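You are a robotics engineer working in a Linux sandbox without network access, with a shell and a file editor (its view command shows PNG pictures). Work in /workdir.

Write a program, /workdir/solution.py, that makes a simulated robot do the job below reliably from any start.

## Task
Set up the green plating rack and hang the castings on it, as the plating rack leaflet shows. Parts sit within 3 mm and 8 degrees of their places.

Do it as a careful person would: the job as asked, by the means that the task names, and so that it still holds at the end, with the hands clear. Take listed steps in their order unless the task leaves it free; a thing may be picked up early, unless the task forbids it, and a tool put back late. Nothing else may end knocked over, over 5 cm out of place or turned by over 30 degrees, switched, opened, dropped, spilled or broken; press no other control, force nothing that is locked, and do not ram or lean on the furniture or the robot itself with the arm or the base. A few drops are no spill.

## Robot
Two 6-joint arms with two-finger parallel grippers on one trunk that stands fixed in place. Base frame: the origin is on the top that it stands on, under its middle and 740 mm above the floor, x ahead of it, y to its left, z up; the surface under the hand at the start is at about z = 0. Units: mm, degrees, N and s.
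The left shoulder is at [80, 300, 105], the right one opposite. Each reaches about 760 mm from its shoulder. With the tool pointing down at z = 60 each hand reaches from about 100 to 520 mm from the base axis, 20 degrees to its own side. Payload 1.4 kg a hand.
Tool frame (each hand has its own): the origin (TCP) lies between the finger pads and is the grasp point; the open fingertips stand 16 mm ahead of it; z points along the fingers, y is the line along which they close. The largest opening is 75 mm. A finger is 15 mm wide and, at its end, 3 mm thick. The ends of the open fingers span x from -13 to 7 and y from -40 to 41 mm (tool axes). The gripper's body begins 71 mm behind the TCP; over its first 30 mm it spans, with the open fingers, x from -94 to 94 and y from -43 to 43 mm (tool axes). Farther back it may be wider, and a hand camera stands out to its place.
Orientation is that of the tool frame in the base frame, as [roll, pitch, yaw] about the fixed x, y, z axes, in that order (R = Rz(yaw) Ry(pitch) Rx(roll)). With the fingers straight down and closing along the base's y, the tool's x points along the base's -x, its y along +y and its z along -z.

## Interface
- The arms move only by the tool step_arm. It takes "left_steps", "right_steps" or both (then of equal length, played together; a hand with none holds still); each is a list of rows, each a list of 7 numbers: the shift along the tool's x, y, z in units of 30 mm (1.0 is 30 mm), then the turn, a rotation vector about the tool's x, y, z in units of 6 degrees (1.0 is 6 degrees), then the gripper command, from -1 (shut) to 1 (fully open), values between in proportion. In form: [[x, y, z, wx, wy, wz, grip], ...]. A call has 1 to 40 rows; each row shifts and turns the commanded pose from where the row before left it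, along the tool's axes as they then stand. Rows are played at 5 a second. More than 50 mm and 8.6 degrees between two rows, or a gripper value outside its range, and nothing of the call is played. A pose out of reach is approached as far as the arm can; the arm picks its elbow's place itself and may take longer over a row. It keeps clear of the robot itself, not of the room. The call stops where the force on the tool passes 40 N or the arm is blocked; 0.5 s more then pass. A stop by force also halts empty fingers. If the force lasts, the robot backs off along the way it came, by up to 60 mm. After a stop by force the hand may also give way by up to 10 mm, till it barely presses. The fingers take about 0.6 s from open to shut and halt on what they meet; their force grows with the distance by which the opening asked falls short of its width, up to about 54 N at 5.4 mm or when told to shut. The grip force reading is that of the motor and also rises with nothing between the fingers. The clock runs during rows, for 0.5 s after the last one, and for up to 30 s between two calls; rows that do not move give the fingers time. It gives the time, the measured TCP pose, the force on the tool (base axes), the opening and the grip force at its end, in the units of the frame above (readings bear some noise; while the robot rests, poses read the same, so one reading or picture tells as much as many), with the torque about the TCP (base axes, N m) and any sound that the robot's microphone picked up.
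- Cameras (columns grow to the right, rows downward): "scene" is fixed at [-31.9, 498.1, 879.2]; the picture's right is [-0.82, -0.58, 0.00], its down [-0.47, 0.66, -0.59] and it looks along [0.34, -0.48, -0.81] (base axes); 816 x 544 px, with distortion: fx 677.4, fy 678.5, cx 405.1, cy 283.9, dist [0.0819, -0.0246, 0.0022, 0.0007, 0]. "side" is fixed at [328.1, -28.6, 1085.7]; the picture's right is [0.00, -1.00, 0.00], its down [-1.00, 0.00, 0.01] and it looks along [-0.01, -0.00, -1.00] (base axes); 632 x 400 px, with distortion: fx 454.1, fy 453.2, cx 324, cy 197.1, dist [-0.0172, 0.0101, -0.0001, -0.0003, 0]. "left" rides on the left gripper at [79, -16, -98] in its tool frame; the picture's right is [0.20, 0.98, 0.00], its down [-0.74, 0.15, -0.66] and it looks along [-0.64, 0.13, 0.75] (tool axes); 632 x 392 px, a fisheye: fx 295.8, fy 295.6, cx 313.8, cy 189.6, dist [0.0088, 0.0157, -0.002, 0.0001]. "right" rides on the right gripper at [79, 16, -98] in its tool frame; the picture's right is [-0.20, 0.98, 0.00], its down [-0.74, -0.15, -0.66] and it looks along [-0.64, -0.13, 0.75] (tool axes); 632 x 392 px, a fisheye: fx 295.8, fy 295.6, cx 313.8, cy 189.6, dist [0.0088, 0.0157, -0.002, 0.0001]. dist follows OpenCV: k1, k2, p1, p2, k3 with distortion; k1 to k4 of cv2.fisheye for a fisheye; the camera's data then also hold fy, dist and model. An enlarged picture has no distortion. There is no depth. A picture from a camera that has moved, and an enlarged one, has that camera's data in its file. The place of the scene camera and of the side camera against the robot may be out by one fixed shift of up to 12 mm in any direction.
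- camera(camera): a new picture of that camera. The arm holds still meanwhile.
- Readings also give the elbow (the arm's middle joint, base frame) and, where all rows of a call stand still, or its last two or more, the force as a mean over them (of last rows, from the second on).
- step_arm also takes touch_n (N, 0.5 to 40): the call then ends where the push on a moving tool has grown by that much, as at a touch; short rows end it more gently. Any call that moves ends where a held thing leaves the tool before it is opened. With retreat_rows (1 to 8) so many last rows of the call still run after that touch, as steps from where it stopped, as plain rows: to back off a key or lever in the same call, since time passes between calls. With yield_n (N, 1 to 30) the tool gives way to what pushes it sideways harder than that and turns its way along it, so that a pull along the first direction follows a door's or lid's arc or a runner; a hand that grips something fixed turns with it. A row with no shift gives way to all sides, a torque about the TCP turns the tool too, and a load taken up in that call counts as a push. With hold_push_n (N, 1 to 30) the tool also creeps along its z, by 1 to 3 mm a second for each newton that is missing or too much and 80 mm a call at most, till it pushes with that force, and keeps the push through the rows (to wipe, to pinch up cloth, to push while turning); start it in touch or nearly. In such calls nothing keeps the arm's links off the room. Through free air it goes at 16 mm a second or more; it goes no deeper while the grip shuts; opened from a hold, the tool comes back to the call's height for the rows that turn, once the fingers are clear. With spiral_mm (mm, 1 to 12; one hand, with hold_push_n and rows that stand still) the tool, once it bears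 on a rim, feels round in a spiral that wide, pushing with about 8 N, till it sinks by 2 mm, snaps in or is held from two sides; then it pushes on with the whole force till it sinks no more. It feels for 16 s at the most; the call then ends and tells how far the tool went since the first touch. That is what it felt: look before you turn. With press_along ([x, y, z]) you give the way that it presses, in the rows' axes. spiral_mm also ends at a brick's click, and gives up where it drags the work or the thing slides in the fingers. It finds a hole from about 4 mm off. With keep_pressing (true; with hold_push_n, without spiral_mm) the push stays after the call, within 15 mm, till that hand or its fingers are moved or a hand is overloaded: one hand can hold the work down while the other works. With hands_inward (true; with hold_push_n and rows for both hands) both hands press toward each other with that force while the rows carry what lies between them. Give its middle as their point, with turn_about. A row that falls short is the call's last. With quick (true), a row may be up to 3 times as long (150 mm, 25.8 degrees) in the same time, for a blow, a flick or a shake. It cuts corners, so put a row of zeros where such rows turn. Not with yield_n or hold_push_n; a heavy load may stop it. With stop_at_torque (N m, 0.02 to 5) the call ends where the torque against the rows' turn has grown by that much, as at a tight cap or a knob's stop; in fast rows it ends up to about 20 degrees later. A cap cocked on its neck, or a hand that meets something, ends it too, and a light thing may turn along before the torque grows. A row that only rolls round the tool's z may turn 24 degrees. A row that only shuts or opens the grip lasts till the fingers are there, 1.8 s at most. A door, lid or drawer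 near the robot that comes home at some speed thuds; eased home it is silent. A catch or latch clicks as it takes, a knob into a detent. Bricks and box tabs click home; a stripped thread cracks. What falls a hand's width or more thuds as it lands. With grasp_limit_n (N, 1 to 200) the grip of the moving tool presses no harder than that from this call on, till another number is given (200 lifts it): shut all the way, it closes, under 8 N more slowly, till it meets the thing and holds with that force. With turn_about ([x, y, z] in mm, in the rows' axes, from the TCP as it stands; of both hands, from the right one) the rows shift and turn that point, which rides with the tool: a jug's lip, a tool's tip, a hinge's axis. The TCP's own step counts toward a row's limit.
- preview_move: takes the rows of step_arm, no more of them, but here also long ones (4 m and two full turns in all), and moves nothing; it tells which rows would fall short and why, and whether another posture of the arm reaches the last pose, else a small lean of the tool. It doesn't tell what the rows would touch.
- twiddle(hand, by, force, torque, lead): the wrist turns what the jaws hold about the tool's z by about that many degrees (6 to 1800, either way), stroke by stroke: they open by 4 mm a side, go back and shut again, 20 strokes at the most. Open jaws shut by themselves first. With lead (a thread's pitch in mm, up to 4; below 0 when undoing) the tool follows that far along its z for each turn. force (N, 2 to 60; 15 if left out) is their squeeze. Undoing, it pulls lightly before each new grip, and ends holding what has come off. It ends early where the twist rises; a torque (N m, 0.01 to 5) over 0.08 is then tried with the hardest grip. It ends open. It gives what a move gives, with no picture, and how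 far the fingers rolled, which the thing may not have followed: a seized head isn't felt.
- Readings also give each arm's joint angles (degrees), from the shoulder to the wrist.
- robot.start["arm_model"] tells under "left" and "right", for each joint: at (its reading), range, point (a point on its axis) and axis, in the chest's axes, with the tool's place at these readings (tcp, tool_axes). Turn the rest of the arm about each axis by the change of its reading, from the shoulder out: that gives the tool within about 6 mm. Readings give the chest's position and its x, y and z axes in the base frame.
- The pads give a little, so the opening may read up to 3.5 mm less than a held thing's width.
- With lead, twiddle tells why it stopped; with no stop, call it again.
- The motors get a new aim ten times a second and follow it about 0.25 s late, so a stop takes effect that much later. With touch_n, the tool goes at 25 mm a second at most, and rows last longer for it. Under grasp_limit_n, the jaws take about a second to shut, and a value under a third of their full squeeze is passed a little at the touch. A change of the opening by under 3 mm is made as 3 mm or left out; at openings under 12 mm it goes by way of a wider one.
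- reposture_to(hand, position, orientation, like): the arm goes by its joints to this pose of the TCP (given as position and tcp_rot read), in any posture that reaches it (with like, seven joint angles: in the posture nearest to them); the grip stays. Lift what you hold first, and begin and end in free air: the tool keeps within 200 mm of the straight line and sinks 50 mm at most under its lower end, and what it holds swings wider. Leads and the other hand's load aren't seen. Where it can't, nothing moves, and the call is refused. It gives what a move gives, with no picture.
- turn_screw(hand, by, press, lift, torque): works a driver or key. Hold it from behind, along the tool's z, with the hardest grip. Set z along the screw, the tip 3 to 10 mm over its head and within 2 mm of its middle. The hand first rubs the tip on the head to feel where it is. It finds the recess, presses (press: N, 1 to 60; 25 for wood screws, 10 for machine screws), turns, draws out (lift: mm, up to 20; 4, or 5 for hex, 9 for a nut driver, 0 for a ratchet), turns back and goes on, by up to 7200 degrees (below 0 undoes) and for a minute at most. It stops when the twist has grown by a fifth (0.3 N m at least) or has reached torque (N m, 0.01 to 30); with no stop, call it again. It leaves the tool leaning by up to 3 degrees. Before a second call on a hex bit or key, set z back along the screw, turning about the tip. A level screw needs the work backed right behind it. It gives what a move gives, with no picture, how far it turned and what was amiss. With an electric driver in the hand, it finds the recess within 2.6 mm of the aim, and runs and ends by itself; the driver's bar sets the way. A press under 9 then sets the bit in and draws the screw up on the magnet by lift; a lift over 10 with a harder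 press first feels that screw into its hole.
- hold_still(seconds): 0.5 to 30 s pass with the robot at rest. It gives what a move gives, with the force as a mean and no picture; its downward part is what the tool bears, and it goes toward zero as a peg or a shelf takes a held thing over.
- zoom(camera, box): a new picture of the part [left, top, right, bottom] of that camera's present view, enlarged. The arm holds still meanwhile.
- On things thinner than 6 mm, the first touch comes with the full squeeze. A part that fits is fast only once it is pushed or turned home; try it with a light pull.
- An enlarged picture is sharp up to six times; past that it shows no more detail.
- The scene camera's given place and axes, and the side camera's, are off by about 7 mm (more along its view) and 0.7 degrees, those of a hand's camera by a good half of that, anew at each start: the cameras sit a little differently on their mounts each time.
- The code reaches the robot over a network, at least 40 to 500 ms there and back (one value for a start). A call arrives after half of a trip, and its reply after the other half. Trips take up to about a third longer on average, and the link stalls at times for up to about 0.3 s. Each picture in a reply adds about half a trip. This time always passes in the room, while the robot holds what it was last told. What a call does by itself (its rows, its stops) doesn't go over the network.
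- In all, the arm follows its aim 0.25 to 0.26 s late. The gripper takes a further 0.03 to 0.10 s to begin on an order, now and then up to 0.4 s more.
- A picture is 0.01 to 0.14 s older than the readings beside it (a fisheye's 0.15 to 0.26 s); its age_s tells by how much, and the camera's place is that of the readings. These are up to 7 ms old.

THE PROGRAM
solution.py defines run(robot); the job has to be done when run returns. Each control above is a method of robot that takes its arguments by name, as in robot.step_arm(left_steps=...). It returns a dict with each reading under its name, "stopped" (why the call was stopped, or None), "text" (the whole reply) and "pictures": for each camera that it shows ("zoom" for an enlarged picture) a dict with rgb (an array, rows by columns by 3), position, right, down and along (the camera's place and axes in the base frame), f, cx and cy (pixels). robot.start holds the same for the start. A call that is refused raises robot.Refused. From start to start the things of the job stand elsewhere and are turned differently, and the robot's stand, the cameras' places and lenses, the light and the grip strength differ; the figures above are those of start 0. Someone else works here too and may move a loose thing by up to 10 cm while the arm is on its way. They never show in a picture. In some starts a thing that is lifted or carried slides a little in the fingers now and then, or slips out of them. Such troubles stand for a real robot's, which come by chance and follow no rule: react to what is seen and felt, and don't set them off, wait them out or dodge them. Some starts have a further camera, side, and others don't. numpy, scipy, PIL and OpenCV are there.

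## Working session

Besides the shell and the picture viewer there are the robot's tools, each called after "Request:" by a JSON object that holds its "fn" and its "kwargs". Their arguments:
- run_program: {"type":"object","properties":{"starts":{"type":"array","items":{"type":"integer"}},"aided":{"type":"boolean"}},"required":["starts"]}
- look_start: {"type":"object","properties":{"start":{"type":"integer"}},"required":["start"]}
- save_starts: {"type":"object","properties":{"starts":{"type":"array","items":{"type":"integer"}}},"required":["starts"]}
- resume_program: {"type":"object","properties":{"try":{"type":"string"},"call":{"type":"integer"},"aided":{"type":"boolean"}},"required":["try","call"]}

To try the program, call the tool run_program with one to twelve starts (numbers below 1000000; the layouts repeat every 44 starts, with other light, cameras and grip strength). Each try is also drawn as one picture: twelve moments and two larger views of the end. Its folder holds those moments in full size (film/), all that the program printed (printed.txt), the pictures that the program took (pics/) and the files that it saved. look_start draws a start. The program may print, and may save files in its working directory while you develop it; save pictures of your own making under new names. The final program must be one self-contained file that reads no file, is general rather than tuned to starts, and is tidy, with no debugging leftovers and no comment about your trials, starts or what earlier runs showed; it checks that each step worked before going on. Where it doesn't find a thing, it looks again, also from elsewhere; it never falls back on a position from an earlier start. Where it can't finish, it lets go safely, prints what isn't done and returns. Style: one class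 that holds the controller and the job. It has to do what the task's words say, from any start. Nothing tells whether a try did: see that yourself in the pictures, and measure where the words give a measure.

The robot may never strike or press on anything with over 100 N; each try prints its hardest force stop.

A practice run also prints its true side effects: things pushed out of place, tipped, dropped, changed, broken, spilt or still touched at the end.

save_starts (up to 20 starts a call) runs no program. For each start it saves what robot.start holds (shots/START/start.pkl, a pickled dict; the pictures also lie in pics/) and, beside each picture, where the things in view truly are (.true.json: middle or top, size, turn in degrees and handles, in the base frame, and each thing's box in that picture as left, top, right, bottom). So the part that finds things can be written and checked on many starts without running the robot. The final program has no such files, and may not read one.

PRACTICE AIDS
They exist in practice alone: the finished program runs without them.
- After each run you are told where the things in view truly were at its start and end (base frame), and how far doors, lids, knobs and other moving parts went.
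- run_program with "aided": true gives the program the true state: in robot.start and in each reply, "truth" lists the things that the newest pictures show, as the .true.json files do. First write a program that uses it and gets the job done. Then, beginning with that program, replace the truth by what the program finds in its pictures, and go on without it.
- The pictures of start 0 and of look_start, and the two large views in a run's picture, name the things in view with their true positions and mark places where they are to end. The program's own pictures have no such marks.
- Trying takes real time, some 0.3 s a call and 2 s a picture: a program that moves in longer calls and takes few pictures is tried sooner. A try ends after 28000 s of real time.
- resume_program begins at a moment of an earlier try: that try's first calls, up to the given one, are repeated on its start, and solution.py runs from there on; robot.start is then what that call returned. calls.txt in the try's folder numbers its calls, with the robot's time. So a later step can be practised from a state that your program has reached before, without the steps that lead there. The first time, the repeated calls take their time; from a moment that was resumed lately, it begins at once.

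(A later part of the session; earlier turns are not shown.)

Request:
{"fn": "run_program", "kwargs": {"starts": [8,10,11,12,13,14], "aided": true}}

```text
start 8: the program ran to its end; ended at 1589 s after 707 calls; force stops 0; side effects: none; picture: runs/028_start8/film.png
truly, at the start (base frame, mm): plating rack frame middle [317.0, 92.0, 108.0], turned -92.0 degrees; pronged bar middle [293.0, 255.0, 9.0], turned 1.0 degrees; pronged bar middle [330.0, 316.0, 9.0], turned -2.0 degrees; pronged bar middle [276.0, 420.0, 9.0], turned 3.0 degrees; cast ring middle [415.0, -324.0, 12.0], turned 6.0 degrees; cast ring middle [312.0, -290.0, 12.0], turned -78.0 degrees; cast ring middle [204.0, -144.0, 12.0], turned 9.0 degrees; cast ring middle [139.0, -192.0, 12.0], turned 98.0 degrees; cast medium hoop middle [260.0, -164.0, 20.0], turned -89.0 degrees; cast medium hoop middle [300.0, -163.0, 20.0], turned -89.0 degrees; cast medium hoop middle [340.0, -162.0, 20.0], turned -89.0 degrees; cast medium hoop middle [380.0, -161.0, 20.0], turned -89.0 degrees; cast large hoop middle [259.0, -108.0, 23.0], turned -89.0 degrees; cast large hoop middle [299.0, -107.0, 23.0], turned -89.0 degrees; cast large hoop middle [339.0, -106.0, 23.0], turned -89.0 degrees; cast large hoop middle [379.0, -105.0, 23.0], turned -89.0 degrees
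truly, at the end (base frame, mm): plating rack frame middle [317.0, 92.0, 108.0], turned -92.0 degrees; pronged bar middle [336.0, 93.0, 171.0], turned -92.0 degrees; pronged bar middle [246.0, 94.0, 71.0], turned -92.0 degrees; pronged bar middle [291.0, 94.0, 121.0], turned -92.0 degrees; cast ring middle [333.0, 67.0, 155.0], turned 88.0 degrees; cast ring middle [334.0, 119.0, 155.0], turned -92.0 degrees; cast ring middle [336.0, 170.0, 155.0], turned 88.0 degrees; cast ring middle [331.0, 15.0, 155.0], turned -92.0 degrees; cast medium hoop middle [286.0, 16.0, 101.0], turned 88.0 degrees; cast medium hoop middle [291.0, 172.0, 101.0], turned -90.0 degrees; cast medium hoop middle [290.0, 120.0, 101.0], turned -91.0 degrees; cast medium hoop middle [287.0, 68.0, 101.0], turned -92.0 degrees; cast large hoop middle [245.0, 68.0, 49.0], turned -93.0 degrees; cast large hoop middle [246.0, 172.0, 48.0], turned -91.0 degrees; cast large hoop middle [242.0, 16.0, 49.0], turned -94.0 degrees; cast large hoop middle [246.0, 120.0, 49.0], turned -93.0 degrees
b0.9/2 b1.1/1 b0.7/0 r0.5/2 r0.7/0 r1.0/1 r1.1/0 m0.7/1 m1.0/1 m0.8/1 m1.0/1 l0.7/1 l1.2/2 l1.4/2 l1.9/2 h1.3/2 h1.3/3

start 10: the program ran to its end; ended at 1816 s after 972 calls; force stops 0; side effects: none; picture: runs/028_start10/film.png
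truly, at the start (base frame, mm): plating rack frame middle [350.0, 65.0, 108.0], turned -90.0 degrees; pronged bar middle [302.0, 224.0, 9.0], turned -1.0 degrees; pronged bar middle [350.0, 270.0, 9.0], turned 0.0 degrees; pronged bar middle [313.0, 334.0, 9.0], turned 8.0 degrees; cast ring middle [120.0, -165.0, 12.0], turned 135.0 degrees; cast ring middle [246.0, -258.0, 12.0], turned -162.0 degrees; cast ring middle [220.0, -101.0, 12.0], turned -114.0 degrees; cast ring middle [325.0, -290.0, 12.0], turned 76.0 degrees; cast medium hoop middle [332.0, -159.0, 20.0], turned -98.0 degrees; cast medium hoop middle [371.0, -165.0, 20.0], turned -98.0 degrees; cast medium hoop middle [411.0, -170.0, 20.0], turned -98.0 degrees; cast medium hoop middle [451.0, -176.0, 20.0], turned -98.0 degrees; cast large hoop middle [340.0, -104.0, 23.0], turned -98.0 degrees; cast large hoop middle [379.0, -109.0, 23.0], turned -98.0 degrees; cast large hoop middle [419.0, -115.0, 23.0], turned -98.0 degrees; cast large hoop middle [458.0, -120.0, 23.0], turned -98.0 degrees
truly, at the end (base frame, mm): plating rack frame middle [350.0, 65.0, 108.0], turned -90.0 degrees; pronged bar middle [324.0, 65.0, 121.0], turned -90.0 degrees; pronged bar middle [279.0, 66.0, 71.0], turned -90.0 degrees; pronged bar middle [369.0, 65.0, 171.0], turned -90.0 degrees; cast ring middle [368.0, 143.0, 155.0], turned -90.0 degrees; cast ring middle [367.0, -13.0, 155.0], turned -91.0 degrees; cast ring middle [367.0, 91.0, 155.0], turned -91.0 degrees; cast ring middle [366.0, 39.0, 155.0], turned 91.0 degrees; cast medium hoop middle [322.0, 91.0, 101.0], turned -91.0 degrees; cast medium hoop middle [322.0, -13.0, 101.0], turned -93.0 degrees; cast medium hoop middle [322.0, 39.0, 101.0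], turned -93.0 degrees; cast medium hoop middle [322.0, 143.0, 101.0], turned -90.0 degrees; cast large hoop middle [340.0, -104.0, 23.0], turned -98.0 degrees; cast large hoop middle [379.0, -109.0, 23.0], turned -98.0 degrees; cast large hoop middle [419.0, -115.0, 23.0], turned -98.0 degrees; cast large hoop middle [459.0, -120.0, 23.0], turned -98.0 degrees
b0.8/1 b0.6/0 b0.2/1 r1.0/1 r0.4/0 r0.4/1 r0.8/2 m0.7/1 m0.6/1 m0.7/2 m0.6/1 l- l- l- l- h1.5/3 h1.3/2

start 11: the program ran to its end; ended at 1658 s after 712 calls; force stops 0; side effects: none; picture: runs/028_start11/film.png
truly, at the start (base frame, mm): plating rack frame middle [402.0, -64.0, 108.0], turned -88.0 degrees; pronged bar middle [349.0, 115.0, 9.0], turned 1.0 degrees; pronged bar middle [467.0, 212.0, 9.0], turned -174.0 degrees; pronged bar middle [89.0, 45.0, 9.0], turned -86.0 degrees; cast ring middle [470.0, -285.0, 12.0], turned -72.0 degrees; cast ring middle [219.0, -293.0, 12.0], turned 35.0 degrees; cast ring middle [469.0, -395.0, 12.0], turned 149.0 degrees; cast ring middle [397.0, -413.0, 12.0], turned -117.0 degrees; cast medium hoop middle [283.0, -288.0, 20.0], turned -91.0 degrees; cast medium hoop middle [323.0, -289.0, 20.0], turned -91.0 degrees; cast medium hoop middle [363.0, -289.0, 20.0], turned -91.0 degrees; cast medium hoop middle [403.0, -290.0, 20.0], turned -91.0 degrees; cast large hoop middle [285.0, -232.0, 23.0], turned -91.0 degrees; cast large hoop middle [325.0, -233.0, 23.0], turned -91.0 degrees; cast large hoop middle [365.0, -233.0, 23.0], turned -91.0 degrees; cast large hoop middle [405.0, -234.0, 23.0], turned -91.0 degrees
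truly, at the end (base frame, mm): plating rack frame middle [402.0, -64.0, 108.0], turned -88.0 degrees; pronged bar middle [331.0, -65.0, 71.0], turned -88.0 degrees; pronged bar middle [421.0, -64.0, 171.0], turned -88.0 degrees; pronged bar middle [376.0, -65.0, 121.0], turned -88.0 degrees; cast ring middle [420.0, -90.0, 155.0], turned -90.0 degrees; cast ring middle [420.0, -142.0, 155.0], turned 90.0 degrees; cast ring middle [419.0, -38.0, 155.0], turned 91.0 degrees; cast ring middle [416.0, 14.0, 155.0], turned -89.0 degrees; cast medium hoop middle [377.0, -143.0, 102.0], turned 90.0 degrees; cast medium hoop middle [376.0, -91.0, 102.0], turned -89.0 degrees; cast medium hoop middle [371.0, 13.0, 101.0], turned -88.0 degrees; cast medium hoop middle [373.0, -39.0, 101.0], turned -89.0 degrees; cast large hoop middle [330.0, -143.0, 48.0], turned -90.0 degrees; cast large hoop middle [327.0, 13.0, 48.0], turned -87.0 degrees; cast large hoop middle [328.0, -39.0, 48.0], turned 93.0 degrees; cast large hoop middle [330.0, -91.0, 48.0], turned 91.0 degrees
b0.7/0 b0.8/1 b1.0/1 r1.3/1 r1.4/1 r1.2/1 r1.6/1 m1.1/1 m1.1/1 m1.5/1 m1.3/1 l0.7/2 l1.3/2 l0.7/2 l0.9/2 h1.6/2 h1.7/3

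start 12: the program ran to its end; ended at 1504 s after 631 calls; force stops 0; side effects: none; picture: runs/028_start12/film.png
truly, at the start (base frame, mm): plating rack frame middle [340.0, -10.0, 108.0], turned -90.0 degrees; pronged bar middle [251.0, 165.0, 9.0], turned 4.0 degrees; pronged bar middle [299.0, 219.0, 9.0], turned 0.0 degrees; pronged bar middle [420.0, 299.0, 9.0], turned -13.0 degrees; cast ring middle [224.0, -49.0, 12.0], turned -112.0 degrees; cast ring middle [207.0, -123.0, 12.0], turned -80.0 degrees; cast ring middle [169.0, -315.0, 12.0], turned -114.0 degrees; cast ring middle [421.0, -342.0, 12.0], turned 68.0 degrees; cast medium hoop middle [240.0, -247.0, 20.0], turned -90.0 degrees; cast medium hoop middle [280.0, -247.0, 20.0], turned -90.0 degrees; cast medium hoop middle [320.0, -247.0, 20.0], turned -90.0 degrees; cast medium hoop middle [360.0, -247.0, 20.0], turned -90.0 degrees; cast large hoop middle [240.0, -191.0, 23.0], turned -90.0 degrees; cast large hoop middle [280.0, -191.0, 23.0], turned -90.0 degrees; cast large hoop middle [320.0, -191.0, 23.0], turned -90.0 degrees; cast large hoop middle [360.0, -191.0, 23.0], turned -90.0 degrees
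truly, at the end (base frame, mm): plating rack frame middle [340.0, -10.0, 108.0], turned -90.0 degrees; pronged bar middle [269.0, -9.0, 71.0], turned -90.0 degrees; pronged bar middle [314.0, -9.0, 121.0], turned -90.0 degrees; pronged bar middle [359.0, -9.0, 171.0], turned -90.0 degrees; cast ring middle [356.0, -35.0, 155.0], turned -92.0 degrees; cast ring middle [357.0, 69.0, 155.0], turned -90.0 degrees; cast ring middle [357.0, -87.0, 155.0], turned -91.0 degrees; cast ring middle [357.0, 17.0, 155.0], turned 90.0 degrees; cast medium hoop middle [311.0, -35.0, 101.0], turned -91.0 degrees; cast medium hoop middle [312.0, -87.0, 101.0], turned -91.0 degrees; cast medium hoop middle [313.0, 69.0, 102.0], turned -89.0 degrees; cast medium hoop middle [311.0, 17.0, 101.0], turned -90.0 degrees; cast large hoop middle [266.0, -35.0, 49.0], turned 91.0 degrees; cast large hoop middle [267.0, 17.0, 48.0], turned -91.0 degrees; cast large hoop middle [268.0, 68.0, 49.0], turned -89.0 degrees; cast large hoop middle [268.0, -87.0, 48.0], turned -91.0 degrees
b0.9/1 b0.8/1 b1.1/2 r0.9/2 r0.9/1 r0.7/0 r0.6/2 m1.3/1 m0.7/1 m1.1/1 m0.7/1 l1.4/1 l1.1/1 l0.6/2 l0.7/1 h1.7/3 h1.3/4

start 13: the program ran to its end; ended at 1932 s after 851 calls; force stops 0; side effects: none; picture: runs/028_start13/film.png
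truly, at the start (base frame, mm): plating rack frame middle [390.0, 40.0, 108.0], turned -90.0 degrees; pronged bar middle [381.0, 210.0, 9.0], turned -4.0 degrees; pronged bar middle [309.0, 270.0, 9.0], turned -1.0 degrees; pronged bar middle [311.0, 342.0, 9.0], turned 9.0 degrees; cast ring middle [379.0, -356.0, 12.0], turned 168.0 degrees; cast ring middle [278.0, 57.0, 12.0], turned -22.0 degrees; cast ring middle [96.0, 10.0, 12.0], turned -81.0 degrees; cast ring middle [303.0, -248.0, 12.0], turned 55.0 degrees; cast medium hoop middle [340.0, -197.0, 20.0], turned -93.0 degrees; cast medium hoop middle [380.0, -199.0, 20.0], turned -93.0 degrees; cast medium hoop middle [420.0, -201.0, 20.0], turned -93.0 degrees; cast medium hoop middle [460.0, -203.0, 20.0], turned -93.0 degrees; cast large hoop middle [342.0, -141.0, 23.0], turned -93.0 degrees; cast large hoop middle [382.0, -143.0, 23.0], turned -93.0 degrees; cast large hoop middle [422.0, -145.0, 23.0], turned -93.0 degrees; cast large hoop middle [462.0, -147.0, 23.0], turned -93.0 degrees
truly, at the end (base frame, mm): plating rack frame middle [390.0, 40.0, 108.0], turned -90.0 degrees; pronged bar middle [319.0, 41.0, 71.0], turned -90.0 degrees; pronged bar middle [364.0, 41.0, 121.0], turned -90.0 degrees; pronged bar middle [409.0, 41.0, 171.0], turned -90.0 degrees; cast ring middle [407.0, 67.0, 155.0], turned 91.0 degrees; cast ring middle [408.0, 15.0, 155.0], turned -87.0 degrees; cast ring middle [169.0, -82.0, 12.0], turned -1.0 degrees; cast ring middle [407.0, 119.0, 155.0], turned -89.0 degrees; cast medium hoop middle [363.0, 119.0, 101.0], turned -88.0 degrees; cast medium hoop middle [363.0, 67.0, 101.0], turned -90.0 degrees; cast medium hoop middle [362.0, 15.0, 101.0], turned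 -90.0 degrees; cast medium hoop middle [362.0, -37.0, 101.0], turned -90.0 degrees; cast large hoop middle [316.0, 119.0, 48.0], turned -89.0 degrees; cast large hoop middle [317.0, -37.0, 48.0], turned -91.0 degrees; cast large hoop middle [317.0, 66.0, 48.0], turned -90.0 degrees; cast large hoop middle [316.0, 15.0, 48.0], turned -90.0 degrees
b0.9/0 b0.8/1 b0.4/2 r0.9/0 r1.0/1 r1.3/1 r- m1.0/1 m1.6/1 m0.8/0 m1.0/1 l0.5/1 l0.4/1 l0.4/1 l0.8/1 h1.5/2 h1.3/3

start 14: the program ran to its end; ended at 1458 s after 679 calls; force stops 0; side effects: none; picture: runs/028_start14/film.png
truly, at the start (base frame, mm): plating rack frame middle [338.0, 87.0, 108.0], turned -95.0 degrees; pronged bar middle [312.0, 257.0, 9.0], turned -3.0 degrees; pronged bar middle [325.0, 318.0, 9.0], turned -4.0 degrees; pronged bar middle [273.0, 403.0, 9.0], turned -4.0 degrees; cast ring middle [303.0, -281.0, 12.0], turned 11.0 degrees; cast ring middle [170.0, -19.0, 12.0], turned 161.0 degrees; cast ring middle [202.0, -185.0, 12.0], turned 50.0 degrees; cast ring middle [206.0, -144.0, 12.0], turned -95.0 degrees; cast medium hoop middle [268.0, -158.0, 20.0], turned -93.0 degrees; cast medium hoop middle [308.0, -160.0, 20.0], turned -93.0 degrees; cast medium hoop middle [348.0, -162.0, 20.0], turned -93.0 degrees; cast medium hoop middle [388.0, -164.0, 20.0], turned -93.0 degrees; cast large hoop middle [271.0, -102.0, 23.0], turned -93.0 degrees; cast large hoop middle [311.0, -104.0, 23.0], turned -93.0 degrees; cast large hoop middle [351.0, -106.0, 23.0], turned -93.0 degrees; cast large hoop middle [391.0, -108.0, 23.0], turned -93.0 degrees
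truly, at the end (base frame, mm): plating rack frame middle [338.0, 87.0, 108.0], turned -95.0 degrees; pronged bar middle [267.0, 94.0, 71.0], turned -95.0 degrees; pronged bar middle [312.0, 90.0, 121.0], turned -95.0 degrees; pronged bar middle [356.0, 86.0, 171.0], turned -95.0 degrees; cast ring middle [348.0, 9.0, 155.0], turned 84.0 degrees; cast ring middle [360.0, 164.0, 155.0], turned -94.0 degrees; cast ring middle [353.0, 60.0, 155.0], turned 86.0 degrees; cast ring middle [357.0, 112.0, 155.0], turned -94.0 degrees; cast medium hoop middle [302.0, 13.0, 101.0], turned 85.0 degrees; cast medium hoop middle [311.0, 117.0, 101.0], turned -95.0 degrees; cast medium hoop middle [318.0, 168.0, 101.0], turned -95.0 degrees; cast medium hoop middle [308.0, 65.0, 101.0], turned -94.0 degrees; cast large hoop middle [272.0, 172.0, 48.0], turned -94.0 degrees; cast large hoop middle [259.0, 17.0, 48.0], turned -97.0 degrees; cast large hoop middle [267.0, 120.0, 48.0], turned -94.0 degrees; cast large hoop middle [263.0, 69.0, 48.0], turned -96.0 degrees
b1.0/0 b0.8/1 b0.5/2 r1.0/0 r0.4/0 r0.5/2 r0.5/2 m1.5/1 m1.7/1 m1.2/1 m1.6/1 l0.7/2 l1.3/2 l0.5/2 l1.0/2 h1.5/3 h1.3/3
```

```bash
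cd /workdir; cp -r src old/src_028; for s in 10 13; do echo "== $s"; ./sm.sh 28.$s 110 2200; done; for s in 8 11 12 14; do echo "== $s"; ./sm.sh 28.$s 110 4000 | tr ';' '\n' | grep -vE "via|TOUCH|turn_hook" | tr '\n' ';'; echo; done
```

```text
== 10
[149] -> left [316 349 9.] via (([305., 280., 9.]), 120) 10.2; [162] TOUCH .4 [.7 0 -.4 -.1 .1 .]; [306] -> right [466 -175 15.] via (([395., -280., 15.]), 0) 13.7; [320] TOUCH -3.3 [-1.3 -1.1 3 .4 .1 -.1]; [348] -> right [345 -155 15.] via (([260., -160., 15.]), 120) 7.4; [361] TOUCH -3.9 [0 -.1 3.9 .1 0 .1]; [391] -> right [426 -171 14.] via (([350., -280., 15.]), 0) 10.2; [405] TOUCH -3.9 [-1.3 -.3 3.7 0 0 -.]; [435] -> right [392 -155 15.] via (([395., -280., 15.]), 0) 13.2; [448] TOUCH -4.8 [-1.8 -.9 4.5 .1 0 -.]; [482] shift_casting medium; [545] no large can be taken; [584] no large can be taken; [623] no large can be taken; [662] no large can be taken; [701] no large can be taken; [740] no large can be taken; [779] no large can be taken; [818] no large can be taken; [890] turn_hook hook; [903] -> left [212 159 6.] via (([170., 160., 6.]), -30) 11.4; [917] TOUCH 3.1 [-1.5 -.9 -2.6 0 -.1 .1]; [951] turn_hook hook; [972] not done: a large is missing from the rack; [972] not done: a large is missing from the rack; [972] not done: a large is missing from the rack; [972] not done: a large is missing from the rack; 

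== 13
[90] -> left [308 284 9.] via (([260., 240., 9.]), 120) 6.8; [103] TOUCH .6 [-.9 -.8 -.6 .1 -.1 .1]; [132] -> left [308 355 9.] via (([305., 320., 9.]), 120) 10.9; [146] TOUCH -1.4 [-1.4 -.3 1.1 .1 -.2 -.]; [186] the ring is not where it was; [206] the ring is not where it was; [266] -> right [307 -247 11.] via (([260., -240., 12.]), 60) 8.9; [280] TOUCH -.7 [-.6 -.2 .6 -.1 -.2 .]; [309] -> right [384 -353 12.] via (([350., -360., 12.]), 0) 8.4; [322] TOUCH -1.7 [.8 -.9 1.5 .1 0 .]; [349] -> left [278 59 12.] via (([260., 160., 12.]), 0) 6.8; [362] TOUCH .7 [-.3 .5 -.7 0 0 -.]; [410] the ring is not where it was; [421] -> left [98 10 12.] via (([170., -40., 12.]), 120) 8.4; [427] the ring is not where it was; [483] no ring can be taken; [493] -> left [98 10 12.] via (([170., -40., 12.]), 120) 11.4; [499] the ring is not where it was; [510] -> right [98 10 12.] via (([170., -80., 12.]), 90) 12.9; [524] TOUCH -1.3 [-1 .2 1.1 0 -.2 -.1]; [744] the hook is not where it was; [784] turn_hook hook; [829] turn_hook hook; [851] not done: a ring is missing from the rack; 

== 8
 [398] shift_casting medium; [443] BLOCKED [-1 -5.8 1.8 -1.5 .8 -.9] T[-1 -10.6 9.4 -5]; [444] BLOCKED [-2.4 -7.8 5.1 -1.1 .8 -1.6] T[-1 -11.6 9.4 -6]; [446] the large does not go into its seat; [666] BLOCKED [.3 -.1 5.7 -.5 -.5 .1]; [675] BLOCKED [-.2 -.8 6.4 -.6 -.7 -.1]; ;;
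== 11
 [94] the bar is not where it was; ;;
== 12
 ;;
== 14
 [385] shift_casting medium; [516] shift_casting large; [596] the hook has shifted in the right hand; [599] text ['stopped in row 7 (right hand): the held thing left the tool']; ;;
```

```bash
cd /workdir && ls && ./sm.sh 28.10 200 60
```

```text
__pycache__
a1.py
a10.py
a11.py
a12.py
a13.py
a14.py
a15.py
a16.py
a17.py
a18.py
a19.py
a2.py
a3.py
a4.py
a5.py
a6.py
a7.py
a8.py
a9.py
ba3.py
ba_rack.py
base1.py
chk.py
dv.py
e1.py
e2.py
ed.py
fake.py
fk.sh
lg.sh
m.png
mk.sh
mont.py
old
pics
probe1.py
rack_ba2.pkl
runs
rv.pkl
rv.py
shots
sm.sh
solution.py
src
start0
t.py
t2.py
tr.py
util.py
v.py
vis0.py
w.sh
x.py
x2.py
Run 021: bar sight fails only because side face is grey + 1.5px too strict at 5px/mm. dbg.pkl must stay <40MB (restarts).
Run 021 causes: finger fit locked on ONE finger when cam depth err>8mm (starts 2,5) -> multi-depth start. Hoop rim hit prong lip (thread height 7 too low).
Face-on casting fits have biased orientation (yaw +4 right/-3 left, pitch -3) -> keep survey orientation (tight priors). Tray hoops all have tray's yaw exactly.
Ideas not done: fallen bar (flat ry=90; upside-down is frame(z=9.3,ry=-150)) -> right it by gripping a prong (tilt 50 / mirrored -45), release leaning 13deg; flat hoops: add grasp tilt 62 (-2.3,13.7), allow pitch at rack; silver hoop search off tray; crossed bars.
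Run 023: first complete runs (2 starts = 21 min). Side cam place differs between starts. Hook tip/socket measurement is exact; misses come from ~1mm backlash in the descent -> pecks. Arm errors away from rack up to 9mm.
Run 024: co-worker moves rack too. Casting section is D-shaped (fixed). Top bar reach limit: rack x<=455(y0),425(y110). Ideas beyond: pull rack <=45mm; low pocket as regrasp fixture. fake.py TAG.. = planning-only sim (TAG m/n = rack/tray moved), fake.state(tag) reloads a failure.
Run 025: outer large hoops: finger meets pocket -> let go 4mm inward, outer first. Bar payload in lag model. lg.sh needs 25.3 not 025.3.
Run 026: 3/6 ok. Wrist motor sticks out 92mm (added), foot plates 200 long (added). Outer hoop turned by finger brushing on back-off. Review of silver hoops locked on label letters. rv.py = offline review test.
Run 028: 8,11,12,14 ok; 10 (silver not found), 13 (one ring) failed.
[149] -> left [316 349 9.] via (([305., 280., 9.]), 120) 10.
```

```bash
cd /workdir && sed -n 225,520p src/p4.py
```

```text
                sightings += 1
            except Setback as setback:
                print(setback)
            if sightings == 5:
                break
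        self.park(arm)

    def gauged_view(self, name):
        """A fixed camera's view of the rack, with the camera's pose measured against it; None if that fails."""
        view = self.look_at(name, apply(self.rack.pose, SHAPES['frame'].balls[:, :3]), 30)
        cov = spread([8, 8, 10, .6, .6, .6], inv(self.rack.pose) @ view.pose)
        found = fit(view, self.gauge_shape(), self.rack.pose, cov, self.masked(view, self.rack, *self.seated('bar')))
        view.pose = self.rack.pose @ inv(found.pose) @ view.pose
        view.marks = np.float32(project(view, apply(self.rack.pose, CORNERS[::2] * [85, 125, 0])))
        return view if found.score > .5 and found.count > 200 else None

    # ------------------------------------------------------------ finding the loose parts

    def loose(self, kind):
        return [thing for thing in self.things if thing.kind == kind and not thing.seat]

    def seated(self, kind):
        return [thing for thing in self.things if thing.kind == kind and thing.seat]

    def missing(self, kind):
        return sum(seat.kind == kind for seat in self.seats) - sum(thing.kind == kind for thing in self.things)

    def is_wanted(self, kind, pose):
        """Whether a part seen there would be a new one, at a place that the hands have not found empty twice."""
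        return (self.missing(kind) > 0 and all(norm((thing.pose - pose)[:3, 3]) > 15 for thing in self.loose(kind))
                and sum(norm(place - pose[:3, 3]) < 10 for place in self.empty_places) < 2)

    def note(self, kind, pose):
        self.things.append(Bag(kind=kind, pose=pose, seat=None, on_rack=None))

    def forget(self, thing):
        self.things = [other for other in self.things if other is not thing]
        self.in_doubt = True
        if thing.seat:
            thing.seat.thing = None

    def top_under(self, point):
        """The height of the tray, of the rack's plate or of the table at a point."""
        tops = [(tray.pose, [80, 76], 12.) for tray in self.loose('tray')] + [(self.rack.pose, [85, 125], 4.)]
        return next((top for pose, half, top in tops if (abs(apply(inv(pose), point)[:2]) < half).all()), 0.)

    def identify(self, view, kind, blob):
        """The pose in which a part of this kind explains a patch best."""
        shape, hidden, top = SHAPES[kind], self.masked(view), self.top_under(blob.middle)
        pixel, guesses = project(view, blob.middle), []
        if kind == 'bar':
            spare = max(0, 231 - blob.length) / 2
            turns = [frame(rz=blob.heading + 90) @ frame(y=shift) for shift in {0, -spare, spare}]
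        else:
            turns = [frame(rz=yaw) for yaw in range(0, 360 if kind == 'hook' else 180, 15)]
        for number, rest in enumerate(resting(kind)):
            in_slot = kind in RADIUS and number == 0 and top == 12
            for turn in turns[:1] if kind in RADIUS and number else turns:
                pose = frame(z=5 if in_slot else top) @ turn @ rest
                middle = pose[:3, :3] @ shape.edges[:, :3].mean(0) + [0, 0, pose[2, 3]]
                guesses.append(frame(*(ground(view, pixel, middle[2]) - middle)) @ pose)
        found = best_fit(view, shape, guesses, [4, 4, 1, 1.5, 1.5, 3 if kind == 'bar' else 9], hidden)
        if kind == 'bar':
            turned = frame(*found.pose[:3, 3], rz=180) @ frame(*-found.pose[:3, 3]) @ found.pose
            found.pose = max(found.pose, turned, key=lambda pose: support(view, SHAPES['prongs'], pose, hidden))
        return found

    def tray_guesses(self, wide):
        """Where the tray may have got to, going by its gold hoops or else by its outline."""
        gold = [blob.middle for blob in self.warm_blobs(wide) if blob.gold]
        gold = np.array([at for at in gold if sum(norm(at - other) < 135 for other in gold) > 2])
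        if len(gold) < 3:
            return [slide(wide, SHAPES['tray'], tray.pose @ frame(rz=turn), spread([50, 50, .1, .1, .1, .1]),
                          self.masked(wide))[1] for tray in self.loose('tray') for turn in range(-30, 31, 6)]
        along = np.linalg.svd(gold - gold.mean(0))[2][0]
        middle = ground(wide, project(wide, gold.mean(0)), 22) * [1, 1, 0]
        return [frame(*middle, rz=np.degrees(np.arctan2(along[1], along[0])) + flip) @ frame(shift, 4)
                for flip in (0, 180) for shift in (0, -20, 20)]

    def find_tray(self, wide):
        """Finds the tray, first where it was last, and the hoops that stand in its slots."""
        for guesses in filter(None, ([tray.pose for tray in self.loose('tray')], self.tray_guesses(wide))):
            view = self.look_at(wide.name, np.vstack([apply(guess, SHAPES['tray'].hulls[0]) for guess in guesses]), 20)
            found = best_fit(view, SHAPES['tray'], guesses, [3, 3, .7, .2, .2, 3], self.masked(view))
            if found.count < 90:
                return
            if found.score > .75:
                break
        else:
            return
        ways = [found.pose, found.pose @ frame(rz=180)]
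        if not self.loose('tray'):
            self.note('tray', max(ways, key=lambda way: sum(support(view, SHAPES[kind], way @ slot, view.hidden)
                                                            for kind, slot in TRAY_SLOTS)))
        tray = self.loose('tray')[0]
        pose = max(ways, key=lambda way: way[:, 0] @ tray.pose[:, 0])
        if wide.name in self.fixed or norm((pose - tray.pose)[:3, 3]) > 15:
            tray.pose = pose
        for kind, slot in TRAY_SLOTS:
            if self.is_wanted(kind, pose @ slot):
                hidden = self.masked(view)
                found = fit(view, SHAPES[kind], pose @ slot, spread([1, 1.5, .7, .1, .1, .1]), hidden)
                if found.score > .45 and found.count > 40 and stands_out(view, SHAPES[kind], found.pose, hidden):
                    self.note(kind, found.pose)

    def silver_blobs(self, wide):
        """Where silver hoops were set down, and small patches that are lighter and no warmer than what is around."""
        size = 2 * int(8 * wide.f / norm((wide.pose - self.rack.pose)[:3, 3])) + 1
        light = ndimage.white_tophat(tint(wide, 'silver'), size) > .13
        cool = tint(wide, 'copper') < cv2.blur(tint(wide, 'copper'), (4 * size, 4 * size)) + .005
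        patches = ndimage.binary_closing(light & cool & (self.masked(wide) == 0), np.ones((size * 2 // 3,) * 2))
        return ([Bag(middle=pose[:3, 3], heading=0., length=36., width=36.) for kind, pose in self.set_aside
                 if kind == 'large hoop' and sample(wide.hidden, project(wide, pose[None, None, :3, 3]), 1) == 0]
                + [blob for blob in blobs(wide, patches, 10) if 22 < blob.length < 70 and norm(blob.middle) < 600])

    def warm_blobs(self, wide):
        found = [blob for blob in blobs(wide, (tint(wide, 'copper') > .22) & (self.masked(wide) == 0), 10)
                 if 14 < blob.length < 110]
        for blob in found:
            red, green, blue = blob.rgb
            blob.hue = (green - blue) / (red - blue)
            blob.gold = blob.hue > .56
        return [blob for blob in found if blob.hue > .18]

    def find_parts(self, wide):
        """Adds the parts that a wide view shows and that are not known yet."""
        if self.missing('medium hoop') or self.missing('large hoop'):
            self.find_tray(wide)
        self.map_clutter()
        green = (tint(wide, 'green') > .14) & (self.masked(wide, margin=3) == 0)
        leads = [(blob, ['bar']) for blob in blobs(wide, green, 9) if 110 < blob.length < 300 and blob.width < 60]
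        leads += [(blob, ['medium hoop'] if blob.gold else ['ring', 'hook']) for blob in self.warm_blobs(wide)]
        if any(tried.kind == 'large hoop' for tried in self.tries):
            leads += [(blob, ['large hoop']) for blob in self.silver_blobs(wide)]
        for blob, kinds in sorted(leads, key=lambda lead: self.clutter_at(lead[0].middle)):
            if not any(self.missing(kind) for kind in kinds) or self.clutter_at(blob.middle) > 22:
                continue
            ends = apply(frame(*blob.middle, rz=blob.heading), CORNERS * [blob.length / 2, blob.width / 2, 0])
            view = self.look_at(wide.name, ends, 35)
            kind, found = max(((kind, self.identify(view, kind, blob)) for kind in kinds), key=lambda x: x[1].score)
            whole = len(outline(view, SHAPES[kind], found.pose, np.zeros_like(view.hidden))[0])
            if found.score > .62 and found.count > .6 * whole and self.is_wanted(kind, found.pose) \
                    and stands_out(view, SHAPES[kind], found.pose, self.masked(view)):
                self.note(kind, found.pose)

    def clutter_at(self, point):
        """How deep a point lies within things that are not the job's."""
        cell = np.round((point[:2] - MAP_LOW) / MAP_CELL).astype(int)
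        return self.clutter_depth[tuple(cell)] if ((cell >= 0) & (cell < self.clutter_depth.shape)).all() else np.inf

    def seen_cells(self, masks):
        return np.any([sample(np.uint8(mask), project(view, MAP_CELLS)) > 0 for view, mask in zip(self.overviews, masks)], 0)

    def map_walls(self):
        """Takes a wall to stand wherever the bare table is seen to end at a wide, plain surface."""
        bare = ndimage.binary_opening(self.seen_cells(view.bare for view in self.overviews), np.ones((5, 5)))
        plain = ndimage.binary_opening(self.seen_cells(view.plain for view in self.overviews), np.ones((13, 13)))
        sides = ConvexHull(np.vstack([HOME_GROUND, MAP_CELLS[bare][:, :2]])).equations
        beyond = MAP_CELLS[..., :2] @ sides[:, :2].T + sides[:, 2]
        strips = np.where(abs(beyond.max(-1) - 90) < 80, beyond.argmax(-1), -1)
        self.walls = sides[[plain[strips == k].sum() > .15 * (strips == k).sum() for k in range(len(sides))]]

    def map_clutter(self):
        """Maps where no fixed camera sees the bare table: leaflets, walls and whatever else stands about."""
        self.map_walls()
        for view in self.overviews:
            paint(view, [CORNERS * [88, 128, 5]], self.rack.pose, view.known)
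            for thing in self.things:
                view.known |= grown(paint(view, SHAPES[thing.kind].hulls, thing.pose), 4)
        bare = self.seen_cells(view.bare for view in self.overviews)
        self.open_table = ndimage.binary_erosion(ndimage.binary_closing(bare, np.ones((8, 8))), iterations=2)
        taken = self.seen_cells(view.taken & (view.known == 0) for view in self.overviews)
        clutter = cv2.morphologyEx((taken & ~bare).astype(np.uint8), cv2.MORPH_OPEN, np.ones((2, 2), np.uint8))
        clutter = ndimage.binary_fill_holes(cv2.morphologyEx(clutter, cv2.MORPH_CLOSE, np.ones((5, 5), np.uint8)))
        clutter = ndimage.binary_opening(clutter, np.ones((4, 4)))
        if clutter.any():
            inside = ndimage.distance_transform_edt(clutter) * MAP_CELL
            outside, nearest = ndimage.distance_transform_edt(~clutter, return_indices=True)
            labels = ndimage.label(clutter)[0]
            self.clutter_depth = inside - outside * MAP_CELL
            self.clutter_tall = np.isin(labels, labels[inside > 36])[tuple(nearest)] & (MAP_CELLS[..., 0] > 130)

    def overview(self, name):
        """A fixed camera's whole view, which is kept for the map."""
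        wide = self.wide_views(name)[0]
        wide.bare, wide.taken, wide.plain = table_and_clutter(wide)
        wide.known = wide.hidden.copy()
        self.overviews = self.overviews[-5:] + [wide]
        return wide

    def survey(self):
        """Looks afresh, from one stance of the arms after another, until every loose part is known."""
        self.things = [thing for thing in self.things if thing.seat or thing.kind not in PARTS]
        self.overviews, self.in_doubt = [], False
        stances = [(75, 0, self.fixed), (-45, 45, [*self.fixed, 'left', 'right']), (0, 0, ['left', 'right', *self.fixed]),
                   (-75, 75, ['left', 'right']), (40, -40, ['left', 'right', *self.fixed])]
        for left, right, names in stances:
            self.park(self.arms[0], left)
            self.park(self.arms[1], right)
            wides = {name: [self.overview(name)] for name in names if name in self.fixed}
            if len(self.overviews) == len(self.fixed):
                self.check_rack()
            for name in names:
                for wide in wides.get(name) or self.wide_views(name):
                    self.find_parts(wide)
                    if not any(self.missing(kind) for kind in PARTS):
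                        self.map_clutter()
                        return
        self.empty_places = []

    def raise_arm(self, arm):
        self.get_in_step(arm)
        self.sight_fingers(arm)
        self.drive(arm, [arm.q + [0, -22, 0, 0, 0, 0], PARKED - [0, 0, 15, 0, 0, 0], PARKED])

    def get_ready(self):
        """Finds the rack, and calibrates the arms and the cameras on it."""
        for name in self.fixed:
            self.overview(name)
        self.map_walls()
        self.find_rack()
        self.things = [self.rack]
        for arm in self.arms:
            self.calibrate_arm(arm)
        self.park(self.arms[0], 75)
        for name in self.fixed:
            if view := self.gauged_view(name):
                self.fixed[name] = view.pose
```

```bash
cd /workdir && cat v.py | head -120; cat lg.sh sm.sh w.sh; ./lg.sh 28.10 | grep -n -i "tray" | head -20
```

```text
"""v.py run fit-numbers... | who=NAME | view=N | map"""
from dv import *
def rundir(r):
    a=str(r).split('.');return glob.glob(f'/workdir/runs/{int(a[0]):03d}_'+('start'+a[1] if a[1:] else '*'))[0]
def load(r):
    D=pickle.load(open(rundir(r)+'/dbg.pkl','rb'))
    if 'obs' not in D: D['obs']=[o for p in sorted(glob.glob(rundir(r)+'/obs*.pkl')) for o in pickle.load(open(p,'rb'))]
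    return D
def fitview(D,n):
    f=D['fits'][n];v=getview(D,f['v']);v.pose=f['cam'];return f,v,cv2.imdecode(f['hidden'],0),{**SHAPES,'cbar':CLOSE_UPS['bar']}.get(f['kind']) or (hand_shape(75.) if f['kind']=='dark' else SHAPES['frame'])
def fitim(D,n,S):
    f,v,h,sh=fitview(D,n);return over(v,[(sh,f['pose'])],S,hidden=h,txt=f"#{n} {f['who']} {f['score']:.2f}")
def getview(D,i):
    o=D['obs'][i];return Bag(name=o['name'],rgb=cv2.imdecode(o['jpg'],1),f=o['f'],centre=o['centre'],pose=o['pose'],cache={},hidden=cv2.imdecode(o['hidden'],0),id=i)
def job(D):
    j=object.__new__(PlatingRackJob);vars(j).update(D['st']);return j
def mapim(j,z=2):
    d=j.clutter_depth;im=np.dstack([(d>0)*np.where(j.clutter_tall,200,110)+30]*3).astype(np.uint8);im=cv2.resize(im,None,fx=z,fy=z,interpolation=0)
    for t in j.things:
        for H in apply(t.pose,SHAPES[t.kind].hulls): cv2.fillConvexPoly(im,cv2.convexHull(((H[:,:2]-MAP_LOW)[:,::-1]/MAP_CELL*z).astype(np.int32)),{'green':(0,200,0),'pale':(90,60,60),'silver':(255,255,255)}.get(SHAPES[t.kind].colour,(0,140,255)))
    return im[::-1,::-1].copy()
if __name__=='__main__':
    ims=[];S=400;N=4
    for a in sys.argv[1:]:
        if a[0]=='r' and a[1].isdigit(): D=load(a[1:])
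        elif a[0]=='s' and a[1:].isdigit(): S=int(a[1:]);N=1600//S
        elif a=='map': m=mapim(job(D));ims.append(cv2.resize(m,None,fx=S/800,fy=S/800,interpolation=cv2.INTER_AREA))
        elif a[0]=='v': ims.append(over(getview(D,int(a[1:])),[],S,txt=a))
        else:
            F=[int(a)] if a.isdigit() else range(*map(int,a.split(':'))) if ':' in a else [n for n,f in enumerate(D['fits']) if a in f['who']+' '+f['kind']]
            ims+=[fitim(D,n,S) for n in F]
    show(ims,min(N,len(ims)))
def fullview(r,D,i,pxmm,T=None,cam=None):
    o=D['obs'][i];p=sorted(glob.glob(rundir(r)+'/pics/*zoom*.png'),key=lambda s:int(s.split('/')[-1].split('_')[0]))[i];rgb=cv2.imread(p)[...,::-1];v=getview(D,i);k=rgb.shape[1]/v.rgb.shape[1];J=json.load(open(p[:-4]+'.json'))
    k=min(1,pxmm*norm(T[:3,3]-cam[:3,3])/J['f']);w=mkview(dict(J,rgb=np.ascontiguousarray(rgb)),cam,k);w.hidden=cv2.resize(v.hidden,w.rgb.shape[1::-1],interpolation=0);w.name=v.name;return w
#!/bin/bash
# compact log of a run
grep -vE "text [a-z_]+ \['stops so far[^']*'\]$" /workdir/runs/$(printf %03d ${1%.*})_start$([[ $1 == *.* ]] && echo ${1#*.} || echo '*')/log.txt | sed -E "s/'stops so far[^']*', //; s/; the commanded pose is now the measured one//; s/ \(the readings are from after the stop\)//; s/hand out of reach, approached as far as the arm can//; s/\[ +/[/g; s/ +\]/]/g; s/ +/ /g; s/([ \[-])0\./\1./g; s/([0-9])\. /\1 /g; s/-?\. /0 /g; s/ [0-9]+s\/[0-9]+\]/]/; s/ v[0-9]+(left|right)//; s/sight_//; s/ sc / /; s/text step_arm/text/"
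#!/bin/bash
./lg.sh $1 | grep -E "TOUCH|PRINT|text|BLOCKED|take_out|shift_cast|turn_hook|Error|via \(|MOVED" | grep -v '!! [a-z]' | sed -E 's/ F \[.*//; s/^\[[0-9]+\] REVIEW (.)[a-z ]*/\1/; s/PRINT //; s/ hoop//; s/grasp.*via/via/; s/ degrees//; s/the arm would meet//; s/ yaw / y/; s/ TRUE (.*) [-0-9.]+\]/ T\1]/; s/array//' | grep -v "arm stopped" | cut -c1-${2:-110} | awk '{printf "%s; ",$0}' | cut -c1-${3:-2500}; echo
#!/bin/bash
# w.sh RUN from to [width]
./lg.sh $1 | awk -F'[][]' -v a=$2 -v b=$3 '$2>=a && $2<=b' | grep -v "\] rack \[" | cut -c1-${4:-130}
76:[68] fit#44 find_tray tray .08 n110 [560.7 568.8 .1 47.6]
733:[521] fit#336 find_tray tray .06 n107 [576.9 587 -.1 48.3]
758:[560] fit#347 find_tray tray .08 n117 [570.6 577 0 43.1]
783:[599] fit#358 find_tray tray .06 n118 [571.5 575.9 -.1 45.1]
808:[638] fit#369 find_tray tray .08 n103 [593.2 603.6 -.1 44.6]
833:[677] fit#380 find_tray tray .08 n118 [567.1 574.6 -.1 45.6]
858:[716] fit#391 find_tray tray .05 n114 [566.5 572.9 0 49.2]
883:[755] fit#402 find_tray tray .05 n111 [564.8 573 0 46.5]
908:[794] fit#413 find_tray tray .07 n107 [582.6 594.5 0 39.7]
938:[837] fit#448 find_tray tray .07 n112 [569.5 575.5 0 44.5]
```

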